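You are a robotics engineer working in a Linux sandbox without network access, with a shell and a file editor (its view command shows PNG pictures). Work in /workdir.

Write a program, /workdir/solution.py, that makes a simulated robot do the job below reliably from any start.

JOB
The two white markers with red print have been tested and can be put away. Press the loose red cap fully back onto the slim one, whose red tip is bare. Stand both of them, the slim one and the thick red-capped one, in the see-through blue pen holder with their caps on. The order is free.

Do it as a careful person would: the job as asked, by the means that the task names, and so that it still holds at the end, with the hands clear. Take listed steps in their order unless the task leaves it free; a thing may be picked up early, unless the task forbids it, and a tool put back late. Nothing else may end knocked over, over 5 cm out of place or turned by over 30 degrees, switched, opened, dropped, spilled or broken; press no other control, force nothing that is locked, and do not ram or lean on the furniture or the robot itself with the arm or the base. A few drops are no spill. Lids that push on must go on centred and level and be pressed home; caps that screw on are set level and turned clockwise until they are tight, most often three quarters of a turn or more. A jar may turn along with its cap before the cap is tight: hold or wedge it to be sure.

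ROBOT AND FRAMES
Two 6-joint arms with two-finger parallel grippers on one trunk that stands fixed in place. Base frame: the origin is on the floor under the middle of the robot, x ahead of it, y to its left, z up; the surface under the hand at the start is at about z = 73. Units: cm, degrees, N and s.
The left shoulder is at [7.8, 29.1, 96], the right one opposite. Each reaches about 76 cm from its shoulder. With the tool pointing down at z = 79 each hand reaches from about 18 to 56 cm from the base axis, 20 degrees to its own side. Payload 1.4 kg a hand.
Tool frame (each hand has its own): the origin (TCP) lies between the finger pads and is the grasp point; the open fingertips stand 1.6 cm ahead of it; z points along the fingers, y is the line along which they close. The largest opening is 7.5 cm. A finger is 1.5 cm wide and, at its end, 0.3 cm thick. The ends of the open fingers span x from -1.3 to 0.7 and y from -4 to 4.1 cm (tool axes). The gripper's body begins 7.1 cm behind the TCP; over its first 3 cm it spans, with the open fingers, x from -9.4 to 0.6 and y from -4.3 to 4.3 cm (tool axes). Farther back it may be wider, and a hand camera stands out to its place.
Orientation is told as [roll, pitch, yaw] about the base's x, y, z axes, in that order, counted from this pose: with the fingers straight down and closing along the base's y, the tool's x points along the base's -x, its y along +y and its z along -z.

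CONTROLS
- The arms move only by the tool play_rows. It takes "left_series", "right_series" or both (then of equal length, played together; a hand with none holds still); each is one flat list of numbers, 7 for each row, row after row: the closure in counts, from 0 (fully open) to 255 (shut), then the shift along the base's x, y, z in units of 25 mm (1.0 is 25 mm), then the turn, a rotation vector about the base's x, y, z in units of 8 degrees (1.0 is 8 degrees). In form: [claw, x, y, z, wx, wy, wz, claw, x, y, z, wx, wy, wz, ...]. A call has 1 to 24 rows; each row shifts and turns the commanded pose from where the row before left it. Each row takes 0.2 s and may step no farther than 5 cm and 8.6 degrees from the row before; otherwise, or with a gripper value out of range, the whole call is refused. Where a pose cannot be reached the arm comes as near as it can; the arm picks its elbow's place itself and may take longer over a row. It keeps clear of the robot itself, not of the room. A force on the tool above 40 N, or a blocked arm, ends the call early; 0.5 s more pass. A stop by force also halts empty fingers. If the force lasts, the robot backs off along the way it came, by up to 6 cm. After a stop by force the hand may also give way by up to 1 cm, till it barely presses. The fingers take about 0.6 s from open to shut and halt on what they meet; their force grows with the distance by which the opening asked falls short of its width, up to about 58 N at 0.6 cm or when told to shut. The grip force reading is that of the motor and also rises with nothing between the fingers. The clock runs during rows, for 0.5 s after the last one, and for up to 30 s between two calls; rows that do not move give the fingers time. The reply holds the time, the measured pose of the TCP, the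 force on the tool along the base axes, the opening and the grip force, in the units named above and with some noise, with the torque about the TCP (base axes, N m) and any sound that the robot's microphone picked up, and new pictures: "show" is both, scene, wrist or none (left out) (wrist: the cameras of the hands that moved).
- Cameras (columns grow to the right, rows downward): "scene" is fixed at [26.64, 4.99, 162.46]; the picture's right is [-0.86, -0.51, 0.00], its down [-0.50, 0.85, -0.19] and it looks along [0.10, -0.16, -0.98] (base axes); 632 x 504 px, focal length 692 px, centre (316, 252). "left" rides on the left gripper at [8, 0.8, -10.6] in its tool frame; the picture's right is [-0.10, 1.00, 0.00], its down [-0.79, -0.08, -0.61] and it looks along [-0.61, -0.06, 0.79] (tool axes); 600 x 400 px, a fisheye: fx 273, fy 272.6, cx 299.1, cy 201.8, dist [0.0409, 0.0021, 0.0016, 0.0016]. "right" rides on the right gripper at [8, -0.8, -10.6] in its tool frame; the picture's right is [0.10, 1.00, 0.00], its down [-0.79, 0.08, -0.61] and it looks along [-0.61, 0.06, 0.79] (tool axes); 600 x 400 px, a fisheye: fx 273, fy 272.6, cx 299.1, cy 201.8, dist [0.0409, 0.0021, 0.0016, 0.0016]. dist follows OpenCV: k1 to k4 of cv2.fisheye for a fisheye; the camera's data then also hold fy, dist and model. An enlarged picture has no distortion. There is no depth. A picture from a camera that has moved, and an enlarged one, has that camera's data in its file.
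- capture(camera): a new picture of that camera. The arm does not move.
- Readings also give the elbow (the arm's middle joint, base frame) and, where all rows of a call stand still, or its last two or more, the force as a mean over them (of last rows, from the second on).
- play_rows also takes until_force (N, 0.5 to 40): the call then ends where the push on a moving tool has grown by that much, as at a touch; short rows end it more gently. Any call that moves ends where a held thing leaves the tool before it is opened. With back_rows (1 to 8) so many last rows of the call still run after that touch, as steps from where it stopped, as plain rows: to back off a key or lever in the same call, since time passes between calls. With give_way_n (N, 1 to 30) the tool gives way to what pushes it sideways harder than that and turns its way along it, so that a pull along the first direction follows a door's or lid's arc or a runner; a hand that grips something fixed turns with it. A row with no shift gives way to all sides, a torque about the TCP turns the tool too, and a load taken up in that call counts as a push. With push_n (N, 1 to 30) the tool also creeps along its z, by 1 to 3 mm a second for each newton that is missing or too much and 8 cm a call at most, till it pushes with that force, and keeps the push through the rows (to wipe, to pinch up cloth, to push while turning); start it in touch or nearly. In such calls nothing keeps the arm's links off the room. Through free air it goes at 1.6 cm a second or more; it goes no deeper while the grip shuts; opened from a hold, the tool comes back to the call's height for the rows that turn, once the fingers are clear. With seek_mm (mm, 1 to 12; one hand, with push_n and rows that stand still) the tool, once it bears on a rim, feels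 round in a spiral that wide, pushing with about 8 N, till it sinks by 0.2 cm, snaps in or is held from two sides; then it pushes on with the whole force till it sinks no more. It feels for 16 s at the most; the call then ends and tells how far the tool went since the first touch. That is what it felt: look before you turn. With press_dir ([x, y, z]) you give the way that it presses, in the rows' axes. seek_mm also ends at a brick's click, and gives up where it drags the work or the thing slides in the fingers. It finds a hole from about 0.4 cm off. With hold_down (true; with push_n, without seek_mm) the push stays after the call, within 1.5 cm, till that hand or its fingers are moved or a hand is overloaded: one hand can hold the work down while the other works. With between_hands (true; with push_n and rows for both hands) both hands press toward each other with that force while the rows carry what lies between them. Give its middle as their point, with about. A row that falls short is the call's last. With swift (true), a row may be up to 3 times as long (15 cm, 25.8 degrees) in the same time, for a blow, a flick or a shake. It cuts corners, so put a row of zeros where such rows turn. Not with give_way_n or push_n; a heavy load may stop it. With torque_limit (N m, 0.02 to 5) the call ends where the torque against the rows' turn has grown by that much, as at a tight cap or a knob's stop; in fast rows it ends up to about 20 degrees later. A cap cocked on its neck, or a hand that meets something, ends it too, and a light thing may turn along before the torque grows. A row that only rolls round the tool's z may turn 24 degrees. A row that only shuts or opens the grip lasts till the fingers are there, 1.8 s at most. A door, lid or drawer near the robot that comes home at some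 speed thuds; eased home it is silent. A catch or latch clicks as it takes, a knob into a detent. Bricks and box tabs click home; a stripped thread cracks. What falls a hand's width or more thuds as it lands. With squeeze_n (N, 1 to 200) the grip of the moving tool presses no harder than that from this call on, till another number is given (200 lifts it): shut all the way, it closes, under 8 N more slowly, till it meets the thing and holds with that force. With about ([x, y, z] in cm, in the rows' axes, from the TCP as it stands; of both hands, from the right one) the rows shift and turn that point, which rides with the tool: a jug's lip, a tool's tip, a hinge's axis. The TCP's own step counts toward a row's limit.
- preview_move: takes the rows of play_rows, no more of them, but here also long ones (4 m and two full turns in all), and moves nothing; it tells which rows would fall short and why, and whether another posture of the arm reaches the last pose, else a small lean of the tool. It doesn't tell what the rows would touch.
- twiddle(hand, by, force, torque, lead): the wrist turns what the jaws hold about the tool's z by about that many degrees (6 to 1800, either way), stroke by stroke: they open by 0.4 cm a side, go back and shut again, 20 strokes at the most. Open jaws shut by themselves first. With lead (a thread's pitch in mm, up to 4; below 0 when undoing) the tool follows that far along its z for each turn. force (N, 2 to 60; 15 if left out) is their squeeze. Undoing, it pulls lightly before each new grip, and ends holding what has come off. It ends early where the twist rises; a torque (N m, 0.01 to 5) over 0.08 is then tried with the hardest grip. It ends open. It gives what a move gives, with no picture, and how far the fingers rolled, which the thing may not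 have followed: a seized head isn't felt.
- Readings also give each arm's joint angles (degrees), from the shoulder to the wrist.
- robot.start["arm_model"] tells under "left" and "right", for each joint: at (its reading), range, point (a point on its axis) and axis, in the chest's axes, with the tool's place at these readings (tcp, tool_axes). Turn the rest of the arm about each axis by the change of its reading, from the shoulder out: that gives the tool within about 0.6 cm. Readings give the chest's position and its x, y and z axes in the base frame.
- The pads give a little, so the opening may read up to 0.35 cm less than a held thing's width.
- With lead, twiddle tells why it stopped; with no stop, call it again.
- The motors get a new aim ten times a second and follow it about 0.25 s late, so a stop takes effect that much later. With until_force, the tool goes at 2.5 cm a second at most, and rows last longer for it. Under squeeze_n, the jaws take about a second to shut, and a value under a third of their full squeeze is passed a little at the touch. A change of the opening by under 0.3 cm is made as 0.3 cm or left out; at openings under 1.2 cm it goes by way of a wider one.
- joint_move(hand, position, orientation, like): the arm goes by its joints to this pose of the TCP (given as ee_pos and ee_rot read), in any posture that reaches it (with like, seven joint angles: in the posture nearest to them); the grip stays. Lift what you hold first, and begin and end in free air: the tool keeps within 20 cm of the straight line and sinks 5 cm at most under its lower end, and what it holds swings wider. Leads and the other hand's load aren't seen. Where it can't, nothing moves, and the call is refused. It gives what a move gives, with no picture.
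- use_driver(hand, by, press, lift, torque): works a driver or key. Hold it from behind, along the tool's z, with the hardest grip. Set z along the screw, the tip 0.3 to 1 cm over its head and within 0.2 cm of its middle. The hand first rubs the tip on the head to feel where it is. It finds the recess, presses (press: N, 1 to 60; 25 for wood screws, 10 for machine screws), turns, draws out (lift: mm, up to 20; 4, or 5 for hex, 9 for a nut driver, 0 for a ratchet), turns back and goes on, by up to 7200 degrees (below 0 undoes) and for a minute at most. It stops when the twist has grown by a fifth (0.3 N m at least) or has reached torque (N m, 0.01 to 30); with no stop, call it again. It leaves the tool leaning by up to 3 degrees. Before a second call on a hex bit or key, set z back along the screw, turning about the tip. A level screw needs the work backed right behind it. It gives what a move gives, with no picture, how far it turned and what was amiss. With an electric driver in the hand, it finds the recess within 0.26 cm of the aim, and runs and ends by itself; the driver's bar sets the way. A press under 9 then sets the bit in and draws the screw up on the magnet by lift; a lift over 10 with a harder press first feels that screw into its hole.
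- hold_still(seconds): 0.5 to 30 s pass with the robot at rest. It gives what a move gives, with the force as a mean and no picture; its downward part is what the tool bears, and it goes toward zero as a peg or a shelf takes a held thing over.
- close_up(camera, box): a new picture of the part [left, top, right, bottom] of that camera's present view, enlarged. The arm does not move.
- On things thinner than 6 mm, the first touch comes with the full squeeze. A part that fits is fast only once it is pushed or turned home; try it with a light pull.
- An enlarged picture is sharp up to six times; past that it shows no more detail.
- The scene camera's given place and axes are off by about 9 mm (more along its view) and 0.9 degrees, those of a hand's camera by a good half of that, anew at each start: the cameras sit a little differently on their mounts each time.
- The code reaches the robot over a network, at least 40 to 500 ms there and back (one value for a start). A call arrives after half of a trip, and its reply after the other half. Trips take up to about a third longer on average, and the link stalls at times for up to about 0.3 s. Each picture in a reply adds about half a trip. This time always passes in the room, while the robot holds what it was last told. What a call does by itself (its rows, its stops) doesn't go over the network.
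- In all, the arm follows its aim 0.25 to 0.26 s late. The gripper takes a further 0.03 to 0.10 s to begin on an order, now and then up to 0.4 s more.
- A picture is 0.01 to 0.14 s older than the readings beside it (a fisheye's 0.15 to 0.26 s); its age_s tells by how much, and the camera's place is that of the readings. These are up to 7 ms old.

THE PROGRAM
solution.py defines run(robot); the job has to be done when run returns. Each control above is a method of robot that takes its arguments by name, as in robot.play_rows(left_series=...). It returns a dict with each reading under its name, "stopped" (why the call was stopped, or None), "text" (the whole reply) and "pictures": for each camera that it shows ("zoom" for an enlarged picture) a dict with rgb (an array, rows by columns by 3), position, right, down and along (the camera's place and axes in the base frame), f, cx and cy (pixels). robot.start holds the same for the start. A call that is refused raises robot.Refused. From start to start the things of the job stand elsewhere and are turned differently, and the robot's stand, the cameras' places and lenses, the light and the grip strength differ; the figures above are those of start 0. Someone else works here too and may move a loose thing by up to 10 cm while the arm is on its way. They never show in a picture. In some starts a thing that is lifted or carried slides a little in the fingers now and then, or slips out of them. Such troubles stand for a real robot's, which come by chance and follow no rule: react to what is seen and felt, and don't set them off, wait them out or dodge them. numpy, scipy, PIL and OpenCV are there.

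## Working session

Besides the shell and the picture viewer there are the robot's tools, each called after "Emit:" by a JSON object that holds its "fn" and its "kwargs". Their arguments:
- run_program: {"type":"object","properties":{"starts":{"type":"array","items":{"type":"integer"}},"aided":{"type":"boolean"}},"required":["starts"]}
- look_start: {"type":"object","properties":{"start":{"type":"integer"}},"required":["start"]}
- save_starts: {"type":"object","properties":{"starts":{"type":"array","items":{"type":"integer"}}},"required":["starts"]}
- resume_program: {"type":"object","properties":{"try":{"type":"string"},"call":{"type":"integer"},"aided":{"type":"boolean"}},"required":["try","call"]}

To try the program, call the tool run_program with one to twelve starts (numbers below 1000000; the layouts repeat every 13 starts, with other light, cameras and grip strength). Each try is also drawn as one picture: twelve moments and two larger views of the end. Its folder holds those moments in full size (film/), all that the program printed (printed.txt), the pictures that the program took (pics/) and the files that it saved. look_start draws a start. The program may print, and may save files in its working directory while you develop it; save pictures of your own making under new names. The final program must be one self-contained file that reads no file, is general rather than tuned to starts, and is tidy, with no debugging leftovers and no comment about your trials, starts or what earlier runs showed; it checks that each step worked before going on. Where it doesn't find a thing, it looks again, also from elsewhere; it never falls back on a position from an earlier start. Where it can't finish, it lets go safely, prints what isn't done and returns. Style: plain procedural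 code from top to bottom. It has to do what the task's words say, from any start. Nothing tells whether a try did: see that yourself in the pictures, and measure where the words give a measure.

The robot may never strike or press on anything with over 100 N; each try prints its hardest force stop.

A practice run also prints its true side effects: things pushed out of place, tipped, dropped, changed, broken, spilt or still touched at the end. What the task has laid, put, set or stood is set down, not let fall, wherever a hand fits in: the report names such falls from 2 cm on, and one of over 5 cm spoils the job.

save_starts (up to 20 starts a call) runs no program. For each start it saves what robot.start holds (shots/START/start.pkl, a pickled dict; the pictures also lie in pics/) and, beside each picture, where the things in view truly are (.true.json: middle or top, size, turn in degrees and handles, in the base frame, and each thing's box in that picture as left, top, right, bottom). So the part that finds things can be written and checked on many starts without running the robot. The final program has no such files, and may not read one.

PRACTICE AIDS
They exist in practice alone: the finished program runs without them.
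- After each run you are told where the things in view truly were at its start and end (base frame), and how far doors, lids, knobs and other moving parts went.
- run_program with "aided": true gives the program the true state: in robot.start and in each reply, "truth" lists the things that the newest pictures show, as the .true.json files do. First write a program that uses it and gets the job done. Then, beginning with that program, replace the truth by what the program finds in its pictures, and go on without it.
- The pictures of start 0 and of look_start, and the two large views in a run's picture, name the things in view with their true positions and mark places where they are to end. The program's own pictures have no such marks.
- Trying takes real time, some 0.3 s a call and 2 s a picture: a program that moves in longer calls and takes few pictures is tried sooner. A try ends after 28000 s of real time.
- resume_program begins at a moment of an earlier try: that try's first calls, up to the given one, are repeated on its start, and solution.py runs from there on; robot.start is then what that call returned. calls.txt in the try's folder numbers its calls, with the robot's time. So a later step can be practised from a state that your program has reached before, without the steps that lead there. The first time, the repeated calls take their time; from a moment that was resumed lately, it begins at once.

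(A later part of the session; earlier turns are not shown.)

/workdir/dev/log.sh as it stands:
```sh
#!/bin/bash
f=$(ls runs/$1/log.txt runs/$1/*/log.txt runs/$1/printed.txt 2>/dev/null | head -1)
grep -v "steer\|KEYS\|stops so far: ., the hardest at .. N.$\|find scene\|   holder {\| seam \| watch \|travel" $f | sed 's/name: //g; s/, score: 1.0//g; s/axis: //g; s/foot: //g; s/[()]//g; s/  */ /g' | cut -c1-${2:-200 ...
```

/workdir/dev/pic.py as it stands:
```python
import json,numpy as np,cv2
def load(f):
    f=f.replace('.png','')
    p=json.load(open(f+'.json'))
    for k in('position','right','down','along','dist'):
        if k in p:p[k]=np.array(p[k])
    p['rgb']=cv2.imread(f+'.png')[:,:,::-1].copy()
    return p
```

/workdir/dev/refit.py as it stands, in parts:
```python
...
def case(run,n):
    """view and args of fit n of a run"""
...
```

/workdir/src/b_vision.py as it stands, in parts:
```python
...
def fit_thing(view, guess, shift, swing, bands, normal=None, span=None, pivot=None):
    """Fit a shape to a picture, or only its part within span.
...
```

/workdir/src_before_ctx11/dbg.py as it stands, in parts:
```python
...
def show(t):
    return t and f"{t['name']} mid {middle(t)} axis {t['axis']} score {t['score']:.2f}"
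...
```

```bash
cd /workdir && cat src/e_plan.py src/g_run.py
```

```text
# ---------------------------------------------------------------- choosing grips and places

def grip_at(name, s, slope, pad=PAD):
    """A thing in the tool frame, pinched at s, its axis turned by slope from the tool's x toward the wrist."""
    axis = np.array([np.cos(np.radians(slope)), 0.0, -np.sin(np.radians(slope))])
    return make_thing(name, pad - s * axis, axis)


def placing_pose(held, foot, axis, side):
    """The tool's pose that puts the held thing there, with the fingers closing along side."""
    R = frame(axis, side) @ frame(held["axis"], [0, 1, 0]).T
    return foot - R @ held["foot"], R


def closing_sides(held, thing):
    """Directions in which the fingers may close on a thing on the desk, each with a cost."""
    if stands(thing):
        clip = thing.get("clip", UP)  # a cap that is pinched on its clip may shoot out
        return [(3 * ramp(abs(side @ clip), 0.4, 0.9) ** 2 + 0.5 * (side @ clip) ** 2, side) for side in heading(np.arange(0, 360, 10.0))]
    level = np.cross(thing["axis"], UP) * np.sign(held["axis"][0])
    return [((roll / 10) ** 2, turn(thing["axis"], roll) @ level) for roll in (0, -7, 7, -14, 14)]


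def free_room(points):
    """The least distance from these points to where the desk is not bare."""
    cells = np.clip((2 * np.array(points)[:, :2] + [0, 100]).astype(int), 0, np.array(state["free"].shape) - 1)
    return float(state["free"][cells[:, 0], cells[:, 1]].min(initial=10))


def crowding(spheres, pose):
    """A cost for the hand's low parts coming near other things on the desk."""
    points, radii = placed_spheres(spheres, pose)
    return np.exp(-free_room(points[points[:, 2] - radii < DESK + 2.7]))


def nearness(hand, pose, spheres):
    """A cost for the arm coming near the other one where that is parked."""
    other = other_hand(hand)
    parked = arm_spheres(other, parking_pose(other), hand_spheres(OPENING, state["held"][other]))
    return np.exp((5 - distance_between(arm_spheres(hand, raised(pose, 6), spheres), parked)) / 1.5)


def risk(hand, pose, rise, spheres, ignore=None):
    """How cramped the hand is at the pose, and its joints up to `rise` over it; infinite where it cannot be."""
    joints = joint_margin(hand, pose)
    if joints < 2:
        return np.inf
    points, radii = placed_spheres(spheres, pose)
    margins = np.array([(min(joints, joint_margin(hand, raised(pose, rise))) - 2) / 6,
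                        (clearance(points, radii, ignore) - 0.2) / 1.3,
                        (np.min((points[:, 2] - radii)[6:]) - DESK - 0.2) / 0.8])
    return float(np.exp(-margins) @ [2, 4, 1]) if margins.min() > 0 else np.inf


def cheapest(options):
    """The option whose first item, its cost, is least; None if none is feasible. After failures the choice varies."""
    return min((option for option in options if option[0] < np.inf), default=None,
               key=lambda option: option[0] + 0.5 * state["failures"] * state["dice"].random())


def best_grasp(thing, grips):
    """Of the grips (cost, hand, thing in the tool frame), the easiest here: cost, hand, grip and closing side."""
    spheres, options = hand_spheres(OPENING), []
    for later, hand, held in grips:
        for extra, side in closing_sides(held, thing):
            pose = placing_pose(held, thing["foot"], thing["axis"], side)
            cost = later + extra + risk(hand, pose, 7, spheres, thing["name"])
            if cost < np.inf:
                options.append((cost + 1.5 * crowding(spheres, pose) + nearness(hand, pose, spheres), hand, held, side))
    return cheapest(options)


def best_place(hand, grips):
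    """Where to put the held thing down so that it can be taken with one of the grips: cost and tool pose."""
    held, spheres, options = state["held"][hand], hand_spheres(OPENING), []
    name = held["name"]
    standing = name == "cap" and abs(held["axis"][2]) > 0.5
    for centre in level_grid(np.arange(29, 47, 4.0), np.arange(-18, 19, 4.0), DESK).reshape(-1, 3):
        for axis in [UP] if standing else heading(np.arange(0, 360, 30.0)):
            thing = make_thing(name, centre if standing else centre + RADIUS[name] * UP - axis * LENGTH[name] / 2, axis)
            points = np.linspace(*ends(thing), 6)
            room = min(free_room(points) + 1, clearance(points, np.zeros(6)))
            for extra, side in closing_sides(held, thing)[::2 if standing else 5] * (room > 1):
                pose = placing_pose(held, thing["foot"], axis, side)
                cost = risk(hand, pose, 5, spheres) + 2 * np.exp(1 - room / 1.5) + 2 * crowding(spheres, pose)
                cost += nearness(hand, pose, spheres) + np.linalg.norm(pose[0] - hand_pose(hand)[0]) / 200
                options.append((cost, pose, thing))
    ranked = []
    for cost, pose, thing in sorted((o for o in options if o[0] < np.inf), key=lambda option: option[0])[:120]:
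        again = best_grasp(thing, grips)
        ranked.append((cost + (again[0] if again else 5 + angle(thing["axis"], [0, -1, 0]) / 30), pose))
    return cheapest(ranked)


def compartments(holder):
    """Offsets from the holder's axis to the middle of each of its empty compartments."""
    offsets = 2.46 * heading(holder["spin"] + (SPOKES + np.r_[SPOKES[1:], 360]) / 2)
    return [o for o in offsets if all(np.linalg.norm(o - used) > 1.8 for used in state["stored"].values())]


def insertions(hand, held, offsets):
    """Ways to stand the held marker in one of these compartments: cost, its offset and the closing side."""
    spheres, options = hand_spheres(OPENING - 1), []
    inward = heading(-60.0 * LEFTWARD[hand])  # fingers that point this way leave room for the other hand to watch
    for offset in offsets:
        for side in heading(azimuth(inward) + np.arange(50, 131, 5.0)):
            pose = placing_pose(held, state["holder"]["top"] + offset - (RIM - HOLDER_FLOOR) * UP, UP, side)
            cost = risk(hand, pose, 17, spheres)
            if cost < np.inf:
                cost += 0.5 * risk(hand, drawn_back(pose, 5), 4, spheres) + 0.6 * (1 - pose[1][:, 2] @ inward)
                options.append((cost, offset, side))
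    return options


def best_insertion(hand, held):
    """The easiest of the insertions. The first marker has to leave the fingers room for the second."""
    if state["stored"]:
        return cheapest(insertions(hand, held, compartments(state["holder"])))
    options = []
    for offset in compartments(state["holder"]):
        first = insertions(hand, held, [offset])
        state["stored"] = {held["name"]: offset}
        second = first and best_insertion(hand, held)
        state["stored"] = {}
        options += [(cost + (second[0] if second else 20), offset, side) for cost, _, side in first]
    return cheapest(options)


def storing_grip(name):
    """The grip by the cap's end that lets a hand, if possible the left, stand the marker in the holder: cost, hand, grip."""
    grips = [(hand, grip_at(name, 12.3, slope, PAD - [0, 0, 0.3])) for hand in HANDS for slope in (156, 160, 164)]
    plans = [best_insertion(hand, held) for hand, held in grips]
    return cheapest((plan[0] + 4 * (hand == "right"), hand, held) for plan, (hand, held) in zip(plans, grips) if plan)


def moving_grips(thing):
    """Grips from above with which a free hand can move a thing to a better place."""
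    name = thing["name"]
    holds = [(2.8, 100), (2.8, 112)] if stands(thing) else [(LENGTH[name] * part, slope) for part in (0.35, 0.5, 0.65)
                                                           for slope in (-15, 0, 20, 160, 180, 195)]
    return [(0.0, hand, grip_at(name, *hold)) for hand in HANDS if not state["held"][hand] for hold in holds]


def standing_grips(hand, name):
    """The grip near its middle that lets the hand hold a marker upright, with its upper end free."""
    return [(0.0, hand, grip_at(name, 7.5, 20))]


def capping_grips():
    """Grips from above that let the left hand push the cap on."""
    return [(0.0, "left", grip_at("cap", 2.8, 112)), (0.3, "left", grip_at("cap", 2.8, 118))]


def righting_grips():
    """Slanting grips that let a free hand stand a lying cap on its mouth."""
    return [(0.0, hand, grip_at("cap", 3.4, 144)) for hand in HANDS if not state["held"][hand]]


def best_lookouts(hand, working_pose):
    """Two poses, well apart, from which the hand's camera watches the other hand work over the holder, with their cost."""
    worker, spheres, choices = other_hand(hand), hand_spheres(7.5), []
    busy = [arm_spheres(worker, raised(working_pose, -drop), hand_spheres(OPENING, state["held"][worker])) for drop in (0, 13)]
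    ahead = unit(across(working_pose[1][:, 2], UP))
    for bearing in np.arange(-110, 111, 10.0):
        options = []
        for slope in (30, 38, 46, 54):
            for distance in (26, 30, 34, 40):
                pose = viewing_pose(hand, state["holder"]["top"], bearing, slope, distance)
                cost = risk(hand, pose, 0, spheres)
                if cost < np.inf:
                    room = min(distance_between(arm_spheres(hand, pose, spheres), arm) for arm in busy)
                    cost += np.exp((3 - room) / 1.5) + (heading(bearing) @ ahead) ** 4 + distance / 30 + abs(slope - 42) / 40
                    options.append((cost if room > 3 else np.inf, bearing, pose))
        choices += filter(None, [cheapest(options)])
    return cheapest([(a[0] + b[0] + 0.6 / np.sin(np.radians(a[1] - b[1])) ** 2, a[2], b[2])
                     for a in choices for b in choices if 20 <= a[1] - b[1] <= 120])


def upright_poses(hand, height):
    """Poses in which the hand holds its marker upright, so high over the desk: cost, spot, closing side and pose."""
    marker, spheres, options = state["held"][hand], hand_spheres(OPENING), []
    if pinched_at(marker) > SHOULDER - 1.2:  # the fingers are where the other hand has to work
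        return []
    for spot in level_grid(np.arange(27, 40, 2.0), LEFTWARD[hand] * np.arange(-10, 9, 2.0), DESK + height).reshape(-1, 3):
        for side in heading(-90 - LEFTWARD[hand] * np.arange(108, 121, 4.0)):
            pose = placing_pose(marker, spot, UP, side)
            cost = risk(hand, pose, 4, spheres)
            if cost < np.inf:
                options.append((cost + 3 * np.exp(-clearance(*arm_spheres(hand, pose, spheres[:0])) / 1.5), spot, side, pose))
    return options


def cramping(hand, pose, other_pose, spheres):
    """A cost for the hands and the arms coming near each other at these poses."""
    hands = distance_between(placed_spheres(spheres, pose), placed_spheres(spheres, other_pose))
    arms = distance_between(arm_spheres(hand, pose, spheres[:0]), arm_spheres(other_hand(hand), other_pose, spheres[:0]))
    return 2 * np.exp(-hands) + np.exp((6 - arms) / 2)


def best_capping():
    """Where the right hand stands the marker and how the left brings the cap: cost, spot and both closing sides."""
    spheres, options = hand_spheres(1.2), []
    for cost, spot, marker_side, below in upright_poses("right", 0):
        cost += np.exp(1.5 - free_room([spot])) + 0.5 * np.exp(-free_room([below[0] + below[1] @ [-9.4, 0, -7.1]]) / 2)
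        for cap_side in heading(np.arange(-55, -29, 5.0)):
            above = placing_pose(state["held"]["left"], spot + SHOULDER * UP, UP, cap_side)
            cramped = risk("left", above, 8, spheres) + cramping("right", below, above, spheres)
            options.append((cost + cramped, spot, marker_side, cap_side))
    return cheapest(options)


def best_handover(taker, held):
    """How the other hand offers its marker for that grip: cost, the giver's pose and the taker's closing side."""
    giver, spheres, options = other_hand(taker), hand_spheres(OPENING), []
    for cost, spot, _, below in upright_poses(giver, 6.5):
        cost += risk(giver, drawn_back(below, 5), 0, spheres)
        for side in heading(90 - LEFTWARD[taker] * np.arange(70, 111, 10.0)) if cost < np.inf else []:
            above = placing_pose(held, spot, UP, side)
            reaching = risk(taker, above, 0, spheres) + risk(taker, drawn_back(above, 8), 0, spheres)
            options.append((cost + reaching + cramping(giver, below, above, spheres), below, side))
    return cheapest(options)


# ---------------------------------------------------------------- the job

def begin(robot):
    start = robot.start
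    state.clear()
    state.update(robot=robot, reply=start, cameras=start["pictures"], things={}, holder=None, free=None,
                 stored={}, capped=False, snapped=False, failures=0, dice=np.random.default_rng(0),
                 arm={}, aim={}, slack={}, claw={}, mount={}, lens={}, held=dict.fromkeys(HANDS))
    for hand in HANDS:
        picture = start["pictures"][hand]
        p, R = hand_pose(hand)
        take_aim(hand)
        state["arm"][hand] = make_arm(start, hand)
        state["claw"][hand] = 0
        state["mount"][hand] = mount_error(make_view(picture), (p, R))
        state["lens"][hand] = R.T @ (picture["position"] - p) + state["mount"][hand], camera_axes(picture) @ R


def attempt(tries, step, *arguments):
    """Try a step till it works, so many times at most."""
    for failures in range(tries):
        state["failures"] = failures
        try:
            if step(*arguments):
                return True
        except state["robot"].Refused as refusal:
            print("A call was refused:", refusal)
        debug("FAILED", step.__name__, arguments)
    return False


def empty_hands():
    """Put down what the hands still hold: on a free part of the desk, else right below."""
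    for hand in HANDS:
        if state["held"][hand] and not attempt(3, put_down, hand, []):
            lowest = min(end[2] for end in ends(in_hand(hand)))
            set_down(hand, raised(hand_pose(hand), DESK + 0.5 - lowest))
        park(hand)
    return True


def run(robot):
    begin(robot)
    for _ in range(ROUNDS):
        if "thick" not in state["stored"]:
            attempt(TRIES, store_marker, "thick")
            attempt(2, empty_hands)
        if not state["capped"] and not attempt(TRIES, cap_marker):
            attempt(2, empty_hands)
        if state["capped"] and "slim" not in state["stored"]:
            attempt(TRIES, store_marker, "slim")
            attempt(2, empty_hands)
        attempt(1, look_for_strays, list(state["stored"]))
        if len(state["stored"]) == 2:
            break
    debug_truth("red ink", "slim permanent marker cap", "pen holder")
    if not state["capped"]:
        print("Not done: the cap is not on the slim marker.")
    for name in ("thick", "slim"):
        if name not in state["stored"]:
            print(f"Not done: the {name} marker does not stand in the holder.")
```

```bash
cd /workdir && cat src/f_job.py
```

```text
# ---------------------------------------------------------------- taking and putting down

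def reach_for(hand, held, side):
    """Bring the open fingers round a thing on the desk, guided by the hand's camera. Returns the tool's pose there, or None."""
    thing, spheres = state["things"][held["name"]], hand_spheres(OPENING)
    p, R = raised(placing_pose(held, thing["foot"], thing["axis"], side), 7)
    away = unit(across(p - state["holder"]["top"], UP))  # till its camera has seen the thing, the hand may be centimetres off
    aside = min((0, 1.5, 3), key=lambda d: risk(hand, (p + d * away, R), 0, spheres) + d / 15)
    set_opening(hand, OPENING)
    if not travel(hand, (p + aside * away, R)):
        return None
    looks = [(3, 1.3, [0.9, 0.5, 0.25, 0.12]), (1.5, 0.4, [0.4, 0.2, 0.1, 0.06]), (0, 0.3, [0.25, 0.12, 0.06])]
    for height, spread, bands in looks if stands(thing) else looks[:2]:
        view = look_closely(hand, ends(thing), 2.5 + 2 * spread)
        shift, swing = ([0.6, spread, spread], [3, 3]) if stands(thing) else ([spread, spread, 0.6], [2 + 2 * spread, 2])
        thing = fit_thing(view, thing, shift, swing, bands)
        debug("   pick", show(thing), "at", hand_pose(hand)[0], "aside", aside)
        pose = placing_pose(held, thing["foot"], thing["axis"], side)
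        if thing["score"] < SEEN or not steer(hand, raised(pose, height), 1.5):
            return None
        if height < 3 and not settle(hand, raised(pose, height), 0.25, 3):
            return None
    if stands(thing):
        debug("   off", np.linalg.norm(pose[0] - hand_pose(hand)[0]))
        return pose if np.linalg.norm(pose[0] - hand_pose(hand)[0]) < 0.6 else None
    height = lower(hand, pose, 1.3)
    debug("   touch", height)
    return pose if height is not None and height < 1.45 else None


def fits_fingers(hand, name):
    """Are the fingers as far apart as this thing is thick?"""
    return abs(finger_gap(hand) - 2 * RADIUS[name] + 0.1) < 0.35


def pick(hand, held, side):
    """Take a thing off the desk with that grip."""
    name, pose = held["name"], reach_for(hand, held, side)
    if pose:
        if name == "cap":
            grip(hand, 0, 20)
        grip(hand, 0)
    debug("   gap", finger_gap(hand))
    if not fits_fingers(hand, name):
        grip(hand, OPENING)
        rise(hand, 5)
        return False
    del state["things"][name]
    state["held"][hand] = held
    rise(hand, 4.5)
    if state["held"][hand] and not check_grip(hand, 0.25):
        set_down(hand, pose)
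    return state["held"][hand] is not None


def set_down(hand, pose):
    """From just above the pose, lower the held thing till the desk bears it, let go and rise."""
    steer(hand, raised(pose, 1.8))
    height = lower(hand, pose, 1.5)
    debug("   set down", height)
    relax(hand)
    state["held"][hand] = None
    grip(hand, OPENING)
    rise(hand, 5)


def put_down(hand, grips):
    """Put the held thing on a free part of the desk, if possible where one of the grips can take it."""
    place = best_place(hand, grips)
    debug("put down", place and place[0])
    if place and travel(hand, raised(place[1], 4)):
        set_down(hand, place[1])
    return not state["held"][hand]


def take(name, grips):
    """Take the thing with one of the grips. Where these are cramped, first move it to a better place."""
    thing = state["things"][name]
    grasp, easy = best_grasp(thing, grips), best_grasp(thing, moving_grips(thing))
    debug("take", name, grasp, "easy", easy and easy[0])
    if easy and (not grasp or grasp[0] > easy[0] + (3 if name == "cap" else 1)):
        debug("stage", name, easy)
        if not (pick(*easy[1:]) and put_down(easy[1], grips) and find_again([name])):
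            return False
        grasp = best_grasp(state["things"][name], grips)
        debug("take", name, grasp)
    return bool(grasp) and pick(*grasp[1:])


def holding(name):
    """The hand that holds the thing, if any."""
    return next((hand for hand in HANDS if state["held"][hand] and state["held"][hand]["name"] == name), None)


def find_again(wanted, others=()):
    """Survey the desk for all that should lie on it, then for others. True if the holder and the wanted things are known."""
    names = [name for name in ("thick", "slim") if name not in state["stored"] and (name == "thick" or state["capped"])]
    names += [] if state["capped"] else ["bare", "cap"]
    survey([name for name in (*names, *others) if not holding(name)], [name for name in wanted if not holding(name)])
    debug("SURVEY", state["holder"] and state["holder"]["top"], [show(t) for t in state["things"].values()])
    debug_truth("red ink", "slim permanent marker cap", "pen holder")
    return state["holder"] is not None and all(name in state["things"] or holding(name) for name in wanted)


# ---------------------------------------------------------------- the cap onto the slim marker

def take_marker_and_cap():
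    """The cap into the left hand and the bare marker into the right."""
    if not find_again(["bare", "cap"]):
        return False
    state["snapped"] = False
    if not holding("cap") and not take("cap", capping_grips() if stands(state["things"]["cap"]) else righting_grips()):
        return False
    if holding("cap") == "right" or state["held"]["left"]["axis"][2] > -0.8:
        put_down(holding("cap"), capping_grips())
        return False
    park("left")
    return holding("cap") and (holding("bare") or take("bare", standing_grips("right", "bare")))


def stand_marker(spot, side):
    """Stand the bare marker on its butt, still in the right hand, so that the desk takes the push."""
    if not (travel("right", raised(placing_pose(state["held"]["right"], spot, UP, side), 4.5)) and check_grip("right")):
        return False
    pose = placing_pose(state["held"]["right"], spot, UP, side)
    height = lower("right", pose, 2) if steer("right", raised(pose, 3)) else None
    debug("stand", height)
    return height is not None and height > -1.8


def bring_cap(side):
    """Bring the cap roughly over the nib, by the left hand's camera. Returns the marker as that camera has it."""
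    marker = in_hand("right")
    pose = placing_pose(state["held"]["left"], along(marker, NIB + 3), UP, side)
    beyond = unit(across(-pose[1][:, 0], UP))  # from here the cap does not hide the nib from the camera
    if not (travel("left", (pose[0] + 1.2 * beyond, pose[1])) and check_grip("left")):
        return None
    view = look_closely("left", [along(marker, 8), along(marker, NIB)], 5)
    normal = np.cross(UP, along(marker, NIB) - view["position"])
    marker = fit_thing(view, marker, [0.9, 1.6, 1.6], [4, 2], [0.25, 0.15, 0.08, 0.05], normal, (CLEAR, NIB))
    debug("   nib for left", show(marker), "for right", show(in_hand("right")))
    if marker["score"] < SEEN:
        return None
    pose = placing_pose(state["held"]["left"], along(marker, NIB + 2.2), UP, side)
    return marker if settle("left", pose, 0.3, 2) else None


def sight_of_cap(camera, marker, cap, mouth, spread):
    """The marker as that hand's camera sees it, and the sight of the cap's mouth from the marker's axis at `mouth`.

    What the camera's own hand holds is well known; the other thing is searched within spread. None if one is not seen."""
    view = look_closely(camera, [along(marker, CLEAR), along(cap, 2.5)], 1 + 2 * spread)
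    normal = np.cross(UP, along(marker, mouth) - view["position"])
    own, foreign = ([0.2, 0.15, 0.1], [1.5, 1]), ([spread] * 3, [4, 2])
    bands = [0.25, 0.15, 0.08, 0.04]
    marker_spread = ([0.05, spread / 2, 0.05], [0.2, 0.2]) if mouth < NIB else own if camera == "right" else foreign
    if camera == "left" or mouth > NIB - 1:  # lower down, the cap and the fingers hide the marker from the right camera
        marker = fit_thing(view, marker, *marker_spread, bands, normal, (CLEAR, min(NIB, mouth - 0.6)))
    cap = fit_thing(view, cap, *(own if camera == "left" else foreign), bands, normal, (0, CLIP))
    debug("   sight", camera, show(marker), show(cap))
    if marker["score"] < AS_EXPECTED or cap["score"] < PARTLY_HIDDEN:
        return None
    point = along(marker, mouth)
    return marker, ((point if camera == "left" else cap["foot"]) - view["position"], cap["foot"] - point, cap["axis"] - marker["axis"])


def thread_cap(marker_for_left):
    """Lead the cap's mouth over the nib, down the cone and onto the neck, sighting it with both cameras at each halt.

    Returns the marker's axis as the left hand has to follow it; None if the cap does not get onto the neck."""
    halts, tolerances = (NIB + 1, NIB - 0.5, NECK + 0.3, NECK - 0.6), (0.25, 0.15, 0.09)
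    skew = np.zeros(3)  # how far the cap drifts aside for each centimetre that it rises
    mouth, halt, risen = NIB + 2.2, 0, 0.0
    cap = dict(in_hand("left"), foot=along(in_hand("right"), mouth))
    for i in range(20):
        right = sight_of_cap("right", in_hand("right"), cap, mouth, 0.3 if i else 0.7)
        left = sight_of_cap("left", marker_for_left, in_hand("left"), mouth, 0.3)
        if not (right and left):
            return None
        marker, marker_for_left, axis = right[0], left[0], right[0]["axis"]
        state["held"]["right"] = to_tool(marker, hand_pose("right"))
        offset, lean = offset_by_sights([right[1], left[1]], 0.1)
        skew += across(along(marker, mouth) + offset - cap["foot"], axis) * risen / (risen ** 2 + 1.5)
        cap = make_thing("cap", along(marker, mouth) + offset, axis)
        mouth, miss, way = mouth + offset @ axis, across(offset, axis), unit(axis - skew)
        debug("thread", "halt", halt, "mouth", mouth, "miss", miss, np.linalg.norm(miss), "lean", angle(axis + lean, axis), "way", way)
        debug_truth("red ink slim permanent marker", "slim permanent marker cap")
        if mouth < NECK - 0.3:
            return way
        (p, R), pivot = hand_pose("left"), in_hand("left")["foot"]
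        if halt < 2:  # lower down, too little of the marker shows to tell how the cap leans from it
            in_line = aligning(axis + lean, axis) @ R
        stuck = halt and mouth > halts[halt] + 0.3 or halt == 3
        centred = not stuck and np.linalg.norm(miss) < tolerances[halt] and np.linalg.norm(turn_vector(in_line @ R.T)) < 3
        onward = centred and mouth < halts[halt] + 0.4
        halt += 1 if onward else -1 if stuck else 0
        pose = pivot + in_line @ R.T @ (p - pivot) - miss + (halts[halt] - mouth) * way, in_line
        if not (lower("left", pose, 0, way) is not None if onward else settle("left", pose, 0.06, 3)):
            return None
        moved = in_hand("left")["foot"] - pivot
        risen = moved @ axis
        cap["foot"], mouth = cap["foot"] + moved + skew * risen, mouth + risen
    return None


def cap_on_marker():
    """The cap as the right hand's camera shows it on the marker in that hand; None if it is not there."""
    marker = in_hand("right")
    guess = make_thing("cap", along(marker, SHOULDER + 0.3), marker["axis"])
    view = look_closely("right", [along(marker, 8), along(guess, CAP_LENGTH)], 1)
    normal = np.cross(UP, guess["foot"] - view["position"])
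    cap = fit_thing(view, guess, [0.5, 0.1, 0.1], [2, 1], [0.4, 0.2, 0.1, 0.05], normal)
    debug("   seat", show(cap), (cap["foot"] - marker["foot"]) @ marker["axis"])
    return cap if cap["score"] > AS_EXPECTED else None


def press_cap(way):
    """Push the cap along the marker's axis, harder step by step till it is heard to snap, and ease off again."""
    p, R = hand_pose("left")
    if lower("left", (p - 0.7 * way, R), 0, way) is None:
        return
    start, mouth, drift = hand_pose("left"), in_hand("left")["foot"], np.zeros(3)
    for force in (7, 14, 21, 28):
        offset = start[0] - hand_pose("left")[0]
        drift += 0.5 * across(offset, way)
        pushed = push("left", (start[0] + drift - way * (offset @ way), start[1]), mouth, -force * way)
        debug("   press", force, hand_pose("left")[0] - start[0], "F", state["reply"]["left_ft_force"], "R", hand_pose("right")[0])
        if not pushed or state["snapped"] and force > 20:
            break
    push("left", (start[0] - way * ((start[0] - hand_pose("left")[0]) @ way) / 2, start[1]), mouth, 0 * way)


def join_cap_and_marker():
    """With both in hand: stand the marker, press the cap on, and let go of the cap if it has snapped home."""
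    plan = best_capping()
    debug("capping", plan)
    if not plan:
        put_down("right", standing_grips("right", "bare"))
        return
    _, spot, marker_side, cap_side = plan
    if not stand_marker(spot, marker_side):
        return
    debug_save("align", plan=plan)
    marker = bring_cap(cap_side)
    way = marker and thread_cap(marker)
    if way is not None:
        press_cap(way)
    if state["snapped"]:
        state["held"]["left"] = None
        grip("left", OPENING)
    rise("left", 5.5, 1.0)
    debug_truth("red ink slim permanent marker", "slim permanent marker cap")
    loose = not state["snapped"] and not holding("cap") and holding("bare") and cap_on_marker()
    if loose:  # the cap has slid out of the fingers onto the neck
        state["things"]["cap"] = loose
        pick("left", capping_grips()[0][2], cap_side)


def cap_marker():
    """One attempt to press the cap onto the slim marker."""
    if take_marker_and_cap():
        join_cap_and_marker()
    park("left")
    state["capped"] = state["snapped"] and (not holding("bare") or cap_on_marker() is not None)
    if state["capped"] and holding("bare"):
        state["held"]["right"]["name"] = "slim"
    return state["capped"]


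# ---------------------------------------------------------------- a marker into the holder

def reach_for_marker(hand, held, side):
    """Bring the open fingers round the cap of the marker that the other hand holds upright. True if they are there."""
    giver = other_hand(hand)
    marker = in_hand(giver)
    set_opening(hand, OPENING + 0.5)
    if not travel(hand, drawn_back(placing_pose(held, marker["foot"], marker["axis"], side), 8)):
        return False
    view = look_closely(hand, [along(marker, 7), ends(marker)[1]], 6)
    normal = np.cross(UP, ends(marker)[1] - view["position"])
    marker = fit_thing(view, marker, [0.8, 1.8, 1.6], [4, 1], [0.9, 0.5, 0.25, 0.12], normal, (CLEAR, LENGTH[held["name"]]))
    debug("   offered", show(marker), "for giver", show(in_hand(giver)))
    for distance, spread in ((4, 0.8), (1.5, 0.3), (0, 0.2)):
        if marker["score"] < SEEN or not state["held"][giver]:
            return False
        view = look_closely(hand, ends(marker), 2)
        marker = fit_thing(view, marker, [0.3, 0.3, spread], [2, 6 * spread], [0.3, 0.15, 0.08], normal, None, 11.5)
        pose = placing_pose(held, marker["foot"], marker["axis"], side)
        debug("   take over", show(marker), "at", hand_pose(hand)[0])
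        if marker["score"] < SEEN or not settle(hand, drawn_back(pose, distance), 0.2 + distance / 10):
            return False
    debug("   off", np.linalg.norm(pose[0] - hand_pose(hand)[0]))
    return np.linalg.norm(pose[0] - hand_pose(hand)[0]) < 0.6


def hand_over(taker, held):
    """Pass a marker from the hand that has its middle to the taker, from which it then hangs by its cap."""
    giver, plan = other_hand(taker), best_handover(taker, held)
    debug("handover", plan and [plan[0], plan[1][0], plan[2]], held)
    if not plan:
        put_down(giver, standing_grips(giver, held["name"]))
        return False
    if not (travel(giver, plan[1]) and check_grip(giver)):
        return False
    debug_save("handover", plan=plan)
    if reach_for_marker(taker, held, plan[2]):
        grip(taker, 0)
    debug("   gap", finger_gap(taker))
    if fits_fingers(taker, held["name"]):
        state["held"][giver], state["held"][taker] = None, held
    free = giver if state["held"][taker] else taker
    grip(free, OPENING)
    steer(free, drawn_back(hand_pose(free), 5))
    return check_grip(taker, 0.15)


def take_by_cap(name):
    """Get the marker to hang by its cap from a hand that reaches the holder."""
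    plan = storing_grip(name) if holding(name) or find_again([name]) else None
    if not plan:
        return False
    _, taker, held = plan
    grips = standing_grips(other_hand(taker), name)
    if holding(name) == taker:
        return hangs(taker) or (put_down(taker, grips) and take_by_cap(name))
    return (holding(name) or take(name, grips)) and hand_over(taker, held)


def sight_of_holder(hand, offset):
    """The other hand's sight of the carried marker's butt from a compartment's mouth; None if it does not see both."""
    marker, known = in_hand(hand), state["holder"]
    view = look_closely(other_hand(hand), [known["top"], along(marker, 9)], 7)
    holder = fit_holder(view, known["top"], 7, 3, known["spin"])
    seen = fit_upright_marker(view, dict(marker, foot=marker["foot"] + 0.5 * (holder["top"] - known["top"])))
    debug("   watch", holder, show(seen), "own", show(marker))
    debug_truth("red ink", "pen holder")
    if holder["score"] < FOUND or seen["score"] < AS_EXPECTED or np.linalg.norm(seen["foot"] - holder["top"]) > 12.5:
        return None
    upright = aligning(holder["axis"], UP)
    offset = turn(UP, holder["spin"] - known["spin"]) @ offset
    return upright @ (seen["foot"] - view["position"]), upright @ (seen["foot"] - holder["top"]) - offset, upright @ seen["axis"] - UP


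def enter_holder(hand, offset, side, lookouts):
    """Bring the marker's butt through a compartment's mouth. Returns the tool's pose for the butt at the rim, or None."""
    for _ in range(3):
        sights = [travel(other_hand(hand), pose) and sight_of_holder(hand, offset) for pose in lookouts]
        if not all(sights) or not state["held"][hand]:
            return None
        lookouts = lookouts[::-1]
        miss, lean = offset_by_sights(sights, 0.4)
        butt = in_hand(hand)["foot"]
        if np.linalg.norm((butt - miss - state["holder"]["top"] - offset)[:2]) > 4:
            return None
        for part in (1, 0.5, 0):  # the lean is taken out as far as the arm reaches
            held = to_tool(make_thing(state["held"][hand]["name"], butt, UP + part * lean), hand_pose(hand))
            pose = placing_pose(held, butt - miss, UP, side)
            if min(joint_margin(hand, raised(pose, height)) for height in (miss[2], HOLDER_FLOOR - RIM)) > 0:
                break
        debug("   part", part)
        if not (steer(hand, raised(pose, max(miss[2], 1.5))) and settle(hand, raised(pose, 1.5), 0.25, 2)):
            return None
        sight = state["held"][hand] and sight_of_holder(hand, offset)
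        if not sight:
            return None
        expected = to_base(held, hand_pose(hand))["foot"] - to_base(held, pose)["foot"]
        surprise = across(sight[1] - expected, unit(sight[0]))
        debug("enter", "miss", miss, "surprise", surprise)
        if np.linalg.norm(surprise) < 0.9:
            pose = pose[0] - surprise, pose[1]
            height = lower(hand, pose, 1.8, UP, 0.5)
            debug("   rim", height)
            debug_truth("red ink", "pen holder")
            if height is None or height < -1.5:
                return height and pose
            rise(hand, 2)
    return None


def stand_in_holder(hand, bottom):
    """Lower the marker to the holder's floor, let go and draw back. False if it does not get down."""
    for height in (6.5, 4, 1.5):
        if not steer(hand, raised(bottom, height)) or hand_pose(hand)[0][2] > bottom[0][2] + height + 0.8:
            break
    height = lower(hand, bottom, 1.5)
    debug("   floor", height)
    debug_truth("red ink", "pen holder")
    if state["held"][hand] and hand_pose(hand)[0][2] > bottom[0][2] + 1.8:
        return False
    relax(hand)
    state["held"][hand] = None
    grip(hand, OPENING - 0.8)
    steer(hand, raised(drawn_back(hand_pose(hand), 5), 1))
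    return True


def seen_in_holder(camera, name):
    """Does the camera show the marker's cap standing out of its compartment?"""
    top = state["holder"]["top"]
    guess = make_thing(name, top + state["stored"][name] - (RIM - HOLDER_FLOOR) * UP, UP)
    view = look_closely(camera, [top, top + 4 * UP], 7)
    normal = np.cross(UP, top - view["position"])
    fit = fit_thing(view, guess, [1.2, 1.8, 1.0], [8, 5], [0.9, 0.5, 0.25, 0.12], normal, (10.3, LENGTH[name]))
    debug("   in holder", camera, show(fit))
    return fit["score"] > SEEN


def store_marker(name):
    """One attempt to stand a capped marker in the holder."""
    if not (take_by_cap(name) and find_again([]) and holding(name)):
        return False
    hand = holding(name)
    watcher = other_hand(hand)
    plan = best_insertion(hand, state["held"][hand])
    debug("insertion", hand, plan)
    if plan:
        _, offset, side = plan
        over = placing_pose(state["held"][hand], state["holder"]["top"] + offset + (7.5 if state["stored"] else 5) * UP, UP, side)
        plan = best_lookouts(watcher, over)
        debug("lookouts", plan and [plan[0], plan[1][0], plan[2][0]])
    if not (plan and travel(hand, over) and check_grip(hand)):
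        return False
    debug_save("insert", plan=plan)
    set_opening(watcher, 7.5)
    at_rim = enter_holder(hand, offset, side, plan[1:])
    released = at_rim and stand_in_holder(hand, raised(at_rim, HOLDER_FLOOR - RIM))
    if released:
        state["stored"][name] = offset
    elif state["held"][hand]:
        rise(hand, max(0.0, over[0][2] - hand_pose(hand)[0][2]))
    confirmed = released and seen_in_holder(watcher, name)
    park(watcher)
    return confirmed or (released and name not in look_for_strays([name]))


def look_for_strays(names):
    """Which of these markers lie on the desk after all? They no longer count as stored."""
    find_again([], names)
    strays = [name for name in names if name in state["things"]]
    for name in strays:
        del state["stored"][name]
    return strays
```

```bash
cd /workdir && dev/log.sh 034_start716 220 | sed -n 1,400p | grep -n -E "pick|touch|gap|grip|DROPPED|take|SURVEY|FAILED" | head -70; ls runs/034_start716 | head -30; cat dev/mont.py; cat dev/refit.py
```

```text
4:[4|7] SURVEY [59.45 -0.54 83.9 ] [thick mid [50.37 11.08 73.85] axis [-0. -1. 0.] score 0.96, bare mid [50.73 -5.46 73.65] axis [ 0. -1. 0.] score 0.94, cap mid [40.65 3.03 75.15] axis [0. 0. 1.] score 0.98]
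5:[4|7] take thick None easy 1.1
7:[11|9] pick thick mid [50.05 9.61 73.74] axis [-0. -1. -0.] score 0.94 at [50.39 11.24 82.35] aside 0
8:[14|11] pick thick mid [49.93 9.55 73.78] axis [-0. -1. -0.] score 0.84 at [50.23 9.35 78.09] aside 0
9:[21|18] touch -0.02
10:[23|19] gap 1.53
11:[24|21] grip left {thick, [-6.99, 0. , -0.79], [0.97, 0. , 0.26]} -> {thick, [-7.08, -0.04, -1.03], [ 0.96, -0.01, 0.28], score: 0.51} gap 1.53
15:[44|38] SURVEY [59.45 -0.54 83.9 ] [thick mid [ 38.13 -12.62 73.85] axis [-0.51 -0.86 0. ] score 0.96, bare mid [50.73 -5.46 73.65] axis [ 0. -1. 0.] score 0.94, cap mid [40.65 3.02 75.15] axis [0. 0. 1.] score 0.98]
16:[44|38] take thick 0.02, right, {thick, [-7.35, 0. , 3.57], [ 0.94, 0. , -0.34]}, [-0.86, 0.51, 0. ]
17:[50|40] pick thick mid [ 36.58 -14.12 73.43] axis [-0.58 -0.81 0.01] score 0.78 at [ 37.86 -13.76 82.25] aside 0
18:[52|42] pick thick mid [ 37.25 -14.15 72.95] axis [-0.59 -0.81 0.04] score 0.77 at [ 35.68 -14.94 77.18] aside 0
19:[58|47] touch 0.58
20:[60|48] gap 1.52
21:[61|50] grip right {thick, [-7.35, 0. , 3.57], [ 0.94, 0. , -0.34]} -> {thick, [-7.5 , 0.08, 3.89], [ 0.94, -0. , -0.35], score: 0.63} gap 1.52
23:[68|52] grip right {thick, [-7.5 , 0.08, 3.89], [ 0.94, -0. , -0.35], score: 0.63} -> {thick, [-7.73, 0.24, 4.04], [ 0.94, -0. , -0.35], score: 0.57} gap 1.52
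25:[72|55] take over thick mid [34.09 -3.15 87.34] axis [-0.14 -0.02 0.99] score 0.80 at [33.7 6.47 94.42]
26:[75|57] take over thick mid [34.02 -3.2 87.47] axis [-0.14 -0.02 0.99] score 0.75 at [32.28 1.09 94.08]
27:[77|59] take over thick mid [33.97 -3.25 87.53] axis [-0.14 -0.03 0.99] score 0.73 at [32.8 -1.11 93.09]
29:[80|61] gap 1.61
30:[83|64] grip left {thick, [11.26, 0. , 4.91], [-0.94, 0. , -0.34]} -> {thick, [11.27, 0.03, 4.92], [-0.94, -0. , -0.35], score: 0.59} gap 1.61
32:[89|70] SURVEY [59.45 -0.54 83.9 ] [bare mid [50.73 -5.46 73.65] axis [ 0. -1. 0.] score 0.94, cap mid [40.65 3.02 75.15] axis [0. 0. 1.] score 0.94]
35:[94|72] grip left {thick, [11.27, 0.03, 4.92], [-0.94, -0. , -0.35], score: 0.59} -> {thick, [11.32, -0.05, 4.88], [-0.94, -0. , -0.34], score: 0.57} gap 1.61
43:[132|103] SURVEY [59.45 -0.55 83.9 ] [bare mid [50.73 -5.46 73.65] axis [ 0. -1. 0.] score 0.94, cap mid [40.65 3.02 75.15] axis [0. 0. 1.] score 0.98]
44:[132|103] take cap 0.02, left, {cap, [0.75, 0. , 3.6 ], [-0.37, 0. , -0.93]}, [0., 1., 0.] easy 0.03
45:[137|105] pick cap mid [40.39 1.24 75.02] axis [-0.02 0.02 1. ] score 0.92 at [39.92 3.16 83.83] aside 0
46:[140|107] pick cap mid [40.21 1.3 74.99] axis [0. 0.02 1. ] score 0.90 at [39.52 1.57 79.2 ] aside 0
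47:[141|109] pick cap mid [40.26 1.36 75.18] axis [-0. 0.02 1. ] score 0.87 at [39.56 1.41 77.85] aside 0
49:[147|112] gap 1.26
50:[149|114] grip left {cap, [0.75, 0. , 3.6 ], [-0.37, 0. , -0.93]} -> {cap, [ 0.64, -0.03, 3.35], [-0.37, 0. , -0.93], score: 0.78} gap 1.26
51:[152|115] take bare 2.82, right, {bare, [-7.35, 0. , 3.57], [ 0.94, 0. , -0.34]}, [-0.99, -0. , -0.12] easy 0.7
53:[155|117] pick bare mid [50.11 -6.06 75.13] axis [-0.08 -1. 0.01] score 0.72 at [49.7 -8.68 82.23] aside 1.5
54:[157|119] pick bare mid [50.35 -5.97 75.18] axis [-0.09 -1. 0.01] score 0.50 at [50.07 -7.76 79.38] aside 1.5
55:[165|126] touch -1.3
56:[166|127] gap 1.03
57:[168|129] grip right {bare, [7.46, 0. , 3.82], [-0.94, 0. , -0.34]} -> {bare, [6.95, 0.28, 3.73], [-0.94, -0.02, -0.33], score: 0.40} gap 1.03
61:[173|130] DROPPED right
62:[176|134] SURVEY [59.45 -0.55 83.9 ] [bare mid [44.8 -8.49 73.65] axis [1. 0. 0.] score 0.96]
63:[176|134] take bare None
64:[176|134] FAILED cap_marker 
65:[176|137] SURVEY [59.45 -0.55 83.9 ] [bare mid [44.8 -8.49 73.65] axis [1. 0. 0.] score 0.96]
66:[176|137] take bare None easy 0.07
68:[183|139] pick bare mid [ 44.39 -10.02 72.96] axis [ 1. -0.09 -0.02] score 0.90 at [42.58 -8.49 82.25] aside 0
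69:[185|141] pick bare mid [ 44.87 -10.23 73.2 ] axis [ 0.99 -0.1 -0.06] score 0.78 at [41.75 -9.69 76.74] aside 0
70:[194|150] touch 0.33
71:[196|151] gap 1.13
72:[197|153] grip right {bare, [ 3.99, 0. , -0.15], [-0.97, 0. , 0.26]} -> {bare, [ 4.27, 0.05, -0.23], [-0.96, 0. , 0.27], score: 0.59} gap 1.13
75:[220|169] SURVEY [59.45 -0.55 83.9 ] [bare mid [ 38.09 -12.54 73.65] axis [-0.57 0.82 0. ] score 0.96]
76:[220|169] take bare 0.05, right, {bare, [-7.35, 0. , 3.57], [ 0.94, 0. , -0.34]}, [0.82, 0.57, 0. ]
77:[225|171] pick bare mid [ 37.7 -14.2 73.71] axis [-0.5 0.87 0.01] score 0.93 at [ 37.19 -11.04 82. ] aside 0
78:[227|173] pick bare mid [ 37.8 -14.15 73.77] axis [-0.49 0.87 0.02] score 0.76 at [ 36.82 -12.52 77.53] aside 0
79:[234|180] touch -0.01
80:[235|181] gap 1.13
81:[237|183] grip right {bare, [-7.35, 0. , 3.57], [ 0.94, 0. , -0.34]} -> {bare, [-7.29, 0.01, 3.52], [ 0.94, 0.01, -0.34], score: 0.61} gap 1.14
83:[243|185] grip right {bare, [-7.29, 0.01, 3.52], [ 0.94, 0.01, -0.34], score: 0.61} -> {bare, [-7.36, -0.07, 3.52], [ 0.94, 0.01, -0.33], score: 0.56} gap 1.14
85:[260|199] grip left {cap, [ 0.64, -0.03, 3.35], [-0.37, 0. , -0.93], score: 0.78} -> {cap, [ 0.69, -0.08, 3.43], [-0.37, 0. , -0.93], score: 0.95} gap 1.26
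137:[324|263] grip right {slim, [-7.43, 0.1 , 3.63], [ 0.94, 0. , -0.34], score: 0.57} -> {slim, [-7.56, -0. , 3.77], [ 0.95, 0.01, -0.33], score: 0.57} gap 1.14
139:[328|266] take over slim mid [33.79 -2.6 87.23] axis [-0.14 0. 0.99] score 0.85 at [33.71 6.58 94.66]
140:[331|268] take over slim mid [33.7 -2.66 87.31] axis [-0.14 -0. 0.99] score 0.84 at [31.88 1.84 93.76]
141:[333|270] take over slim mid [33.71 -2.71 87.39] axis [-0.14 -0. 0.99] score 0.77 at [32.55 -0.47 93.23]
143:[336|272] gap 1.34
144:[339|275] grip left {slim, [11.26, 0. , 4.91], [-0.94, 0. , -0.34]} -> {slim, [11.23, -0.1 , 4.87], [-0.94, 0. , -0.34], score: 0.67} gap 1.34
145:[345|279] SURVEY [59.45 -0.55 83.9 ] []
148:[349|281] grip left {slim, [11.23, -0.1 , 4.87], [-0.94, 0. , -0.34], score: 0.67} -> {slim, [11.21, -0.13, 4.81], [-0.94, 0.01, -0.33], score: 0.56} gap 1.34
155:[389|317] SURVEY [59.45 -0.55 83.9 ] []
156:[389|317] FAILED look_for_strays [thick, slim],
arg_001.pkl
arg_002.pkl
arg_003.pkl
arg_004.pkl
arg_005.pkl
arg_006.pkl
arg_007.pkl
arg_008.pkl
arg_009.pkl
arg_010.pkl
arg_011.pkl
arg_012.pkl
arg_013.pkl
arg_014.pkl
arg_015.pkl
arg_016.pkl
arg_017.pkl
arg_018.pkl
arg_019.pkl
arg_020.pkl
arg_021.pkl
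arg_022.pkl
arg_023.pkl
arg_024.pkl
arg_025.pkl
arg_026.pkl
arg_027.pkl
arg_028.pkl
arg_029.pkl
arg_030.pkl
import sys
from PIL import Image, ImageDraw
out=sys.argv[1]; cols=int(sys.argv[2]); w=int(sys.argv[3]); fs=sys.argv[4:]
ims=[Image.open(f).convert('RGB') for f in fs]
ims=[i.resize((w,int(i.height*w/i.width)),Image.LANCZOS) for i in ims]
h=max(i.height for i in ims)
rows=(len(ims)+cols-1)//cols
W=Image.new('RGB',(w*cols,h*rows))
for k,(i,f) in enumerate(zip(ims,fs)):
    ImageDraw.Draw(i).text((3,3),'/'.join(f.split('/')[-3:]),fill=(0,255,0))
    W.paste(i,(w*(k%cols),h*(k//cols)))
W.save(out)
import sys,pickle,glob,os,json; sys.path.insert(0,'/workdir/dev')
exec(''.join(open(f'/workdir/src/{n}.py').read() for n in('a_base','dbg','b_vision')))
from pic import load
os.system('rm -rf /tmp/f; mkdir /tmp/f'); FITDIR[0]='/tmp/f/'
_c={}
def case(run,n):
    """view and args of fit n of a run"""
    d=glob.glob(f'/workdir/runs/{run}*')[0]
    pos,cx,f,chk,a=pickle.load(open(f'{d}/arg_{n:03d}.pkl','rb'))
    if d not in _c: _c[d]=[(j[:-5],json.load(open(j))) for j in sorted(glob.glob(d+'/pics/*.json')) if 'true' not in j]
    for p,j in _c[d]:
        if np.allclose(j['position'],pos,atol=1.2) and abs(j['f']-f)<0.5:
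            v=load(p)
            if int(v['rgb'][::7,::7].astype(int).sum())==chk: return dict(make_view(v),position=pos),a
    raise KeyError(n)
```

```bash
cd /workdir && python3 dev/mont.py /tmp/m.jpg 3 520 runs/034_start716/fit_042*.jpg runs/034_start716/fit_043*.jpg runs/034_start716/fit_044*.jpg && python3 - <<'E'
import json,glob,numpy as np
out=[]
for f in sorted(glob.glob('shots/*/pics/000_scene.json')):
    j=json.load(open(f)); p=np.array(j['position']); t=np.array([42,-3,73.]); d=p-t
    out.append((round(np.degrees(np.arctan2(d[2],np.hypot(*d[:2]))),0),f.split('/')[1],p.round(0).tolist()))
for o in sorted(out)[:8]: print(o)
print(len(out))
E
```

```text
(np.float64(63.0), '1003', [2.0, 11.0, 157.0])
(np.float64(65.0), '1002', [22.0, 35.0, 165.0])
(np.float64(65.0), '1017', [8.0, 16.0, 158.0])
(np.float64(65.0), '1024', [3.0, 15.0, 167.0])
(np.float64(65.0), '2', [5.0, 10.0, 159.0])
(np.float64(66.0), '1018', [28.0, 37.0, 166.0])
(np.float64(66.0), '1038', [4.0, -6.0, 158.0])
(np.float64(68.0), '1042', [6.0, -5.0, 159.0])
58
```

View /tmp/m.jpg

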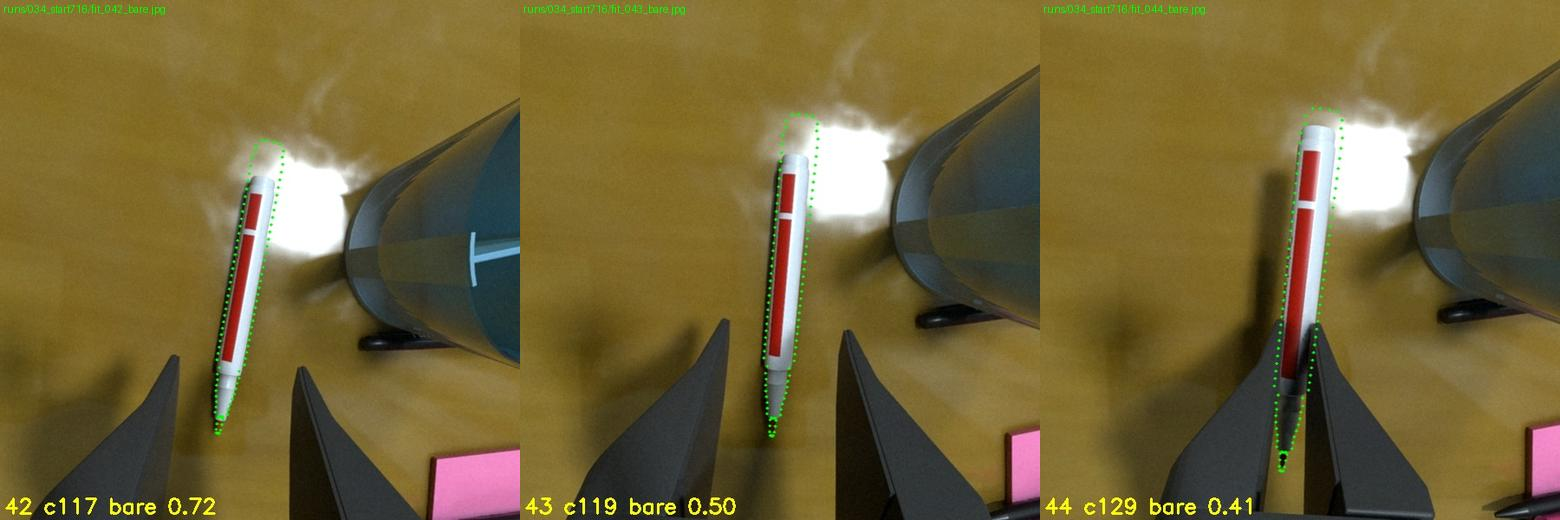

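```bash
cd /workdir && cat > /tmp/t.py <<'E'
exec(open('/workdir/dev/refit.py').read())
v,a=case('034_start716',42)
print(a)
g,shift,swing,bands,n,span,piv=a
for b in ([0.9,0.5,0.25,0.12],[0.5,0.25,0.12],[0.6,0.3,0.12],[0.35,0.2,0.12]):
    f=fit_thing(v,g,shift,swing,b,n,span,piv); print(b,show(f))
f=fit_thing(v,g,shift,swing,bands,n,span,piv)
f2=fit_thing(v,f,[0.8,0.3,1.0],[3,2],[0.25,0.12]); print('again',show(f2))
v,a=case('034_start716',43)
g,shift,swing,bands,n,span,piv=a
for sh in ([0.4,0.4,0.6],[0.8,0.4,1.0]):
  for b in ([0.4,0.2,0.1,0.06],[0.25,0.12,0.06]):
    f=fit_thing(v,g,sh,swing,b,n,span,piv); print(sh,b,show(f))
E
python3 /tmp/t.py
```

```text
({'name': 'bare', 'foot': array([50.71,  0.89, 73.65]), 'axis': array([ 0., -1.,  0.]), 'score': 0.944162690621076}, [1.3, 1.3, 0.6], [4.6, 2], [0.9, 0.5, 0.25, 0.12], None, None, None)
[0.9, 0.5, 0.25, 0.12] bare mid [50.11 -6.06 75.13] axis [-0.08 -1.    0.01] score 0.72
[0.5, 0.25, 0.12] bare mid [50.11 -6.06 75.13] axis [-0.08 -1.    0.01] score 0.72
[0.6, 0.3, 0.12] bare mid [50.11 -6.06 75.13] axis [-0.08 -1.    0.01] score 0.72
[0.35, 0.2, 0.12] bare mid [50.16 -6.98 73.09] axis [-0.08 -1.   -0.01] score 0.81
again bare mid [50.08 -6.12 75.48] axis [-0.08 -1.    0.01] score 0.72
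[0.4, 0.4, 0.6] [0.4, 0.2, 0.1, 0.06] bare mid [50.35 -5.97 75.18] axis [-0.09 -1.    0.01] score 0.50
[0.4, 0.4, 0.6] [0.25, 0.12, 0.06] bare mid [50.35 -5.97 75.18] axis [-0.09 -1.    0.01] score 0.50
[0.8, 0.4, 1.0] [0.4, 0.2, 0.1, 0.06] bare mid [50.35 -5.97 75.18] axis [-0.09 -1.    0.01] score 0.50
[0.8, 0.4, 1.0] [0.25, 0.12, 0.06] bare mid [50.35 -5.97 75.18] axis [-0.09 -1.    0.01] score 0.50
```

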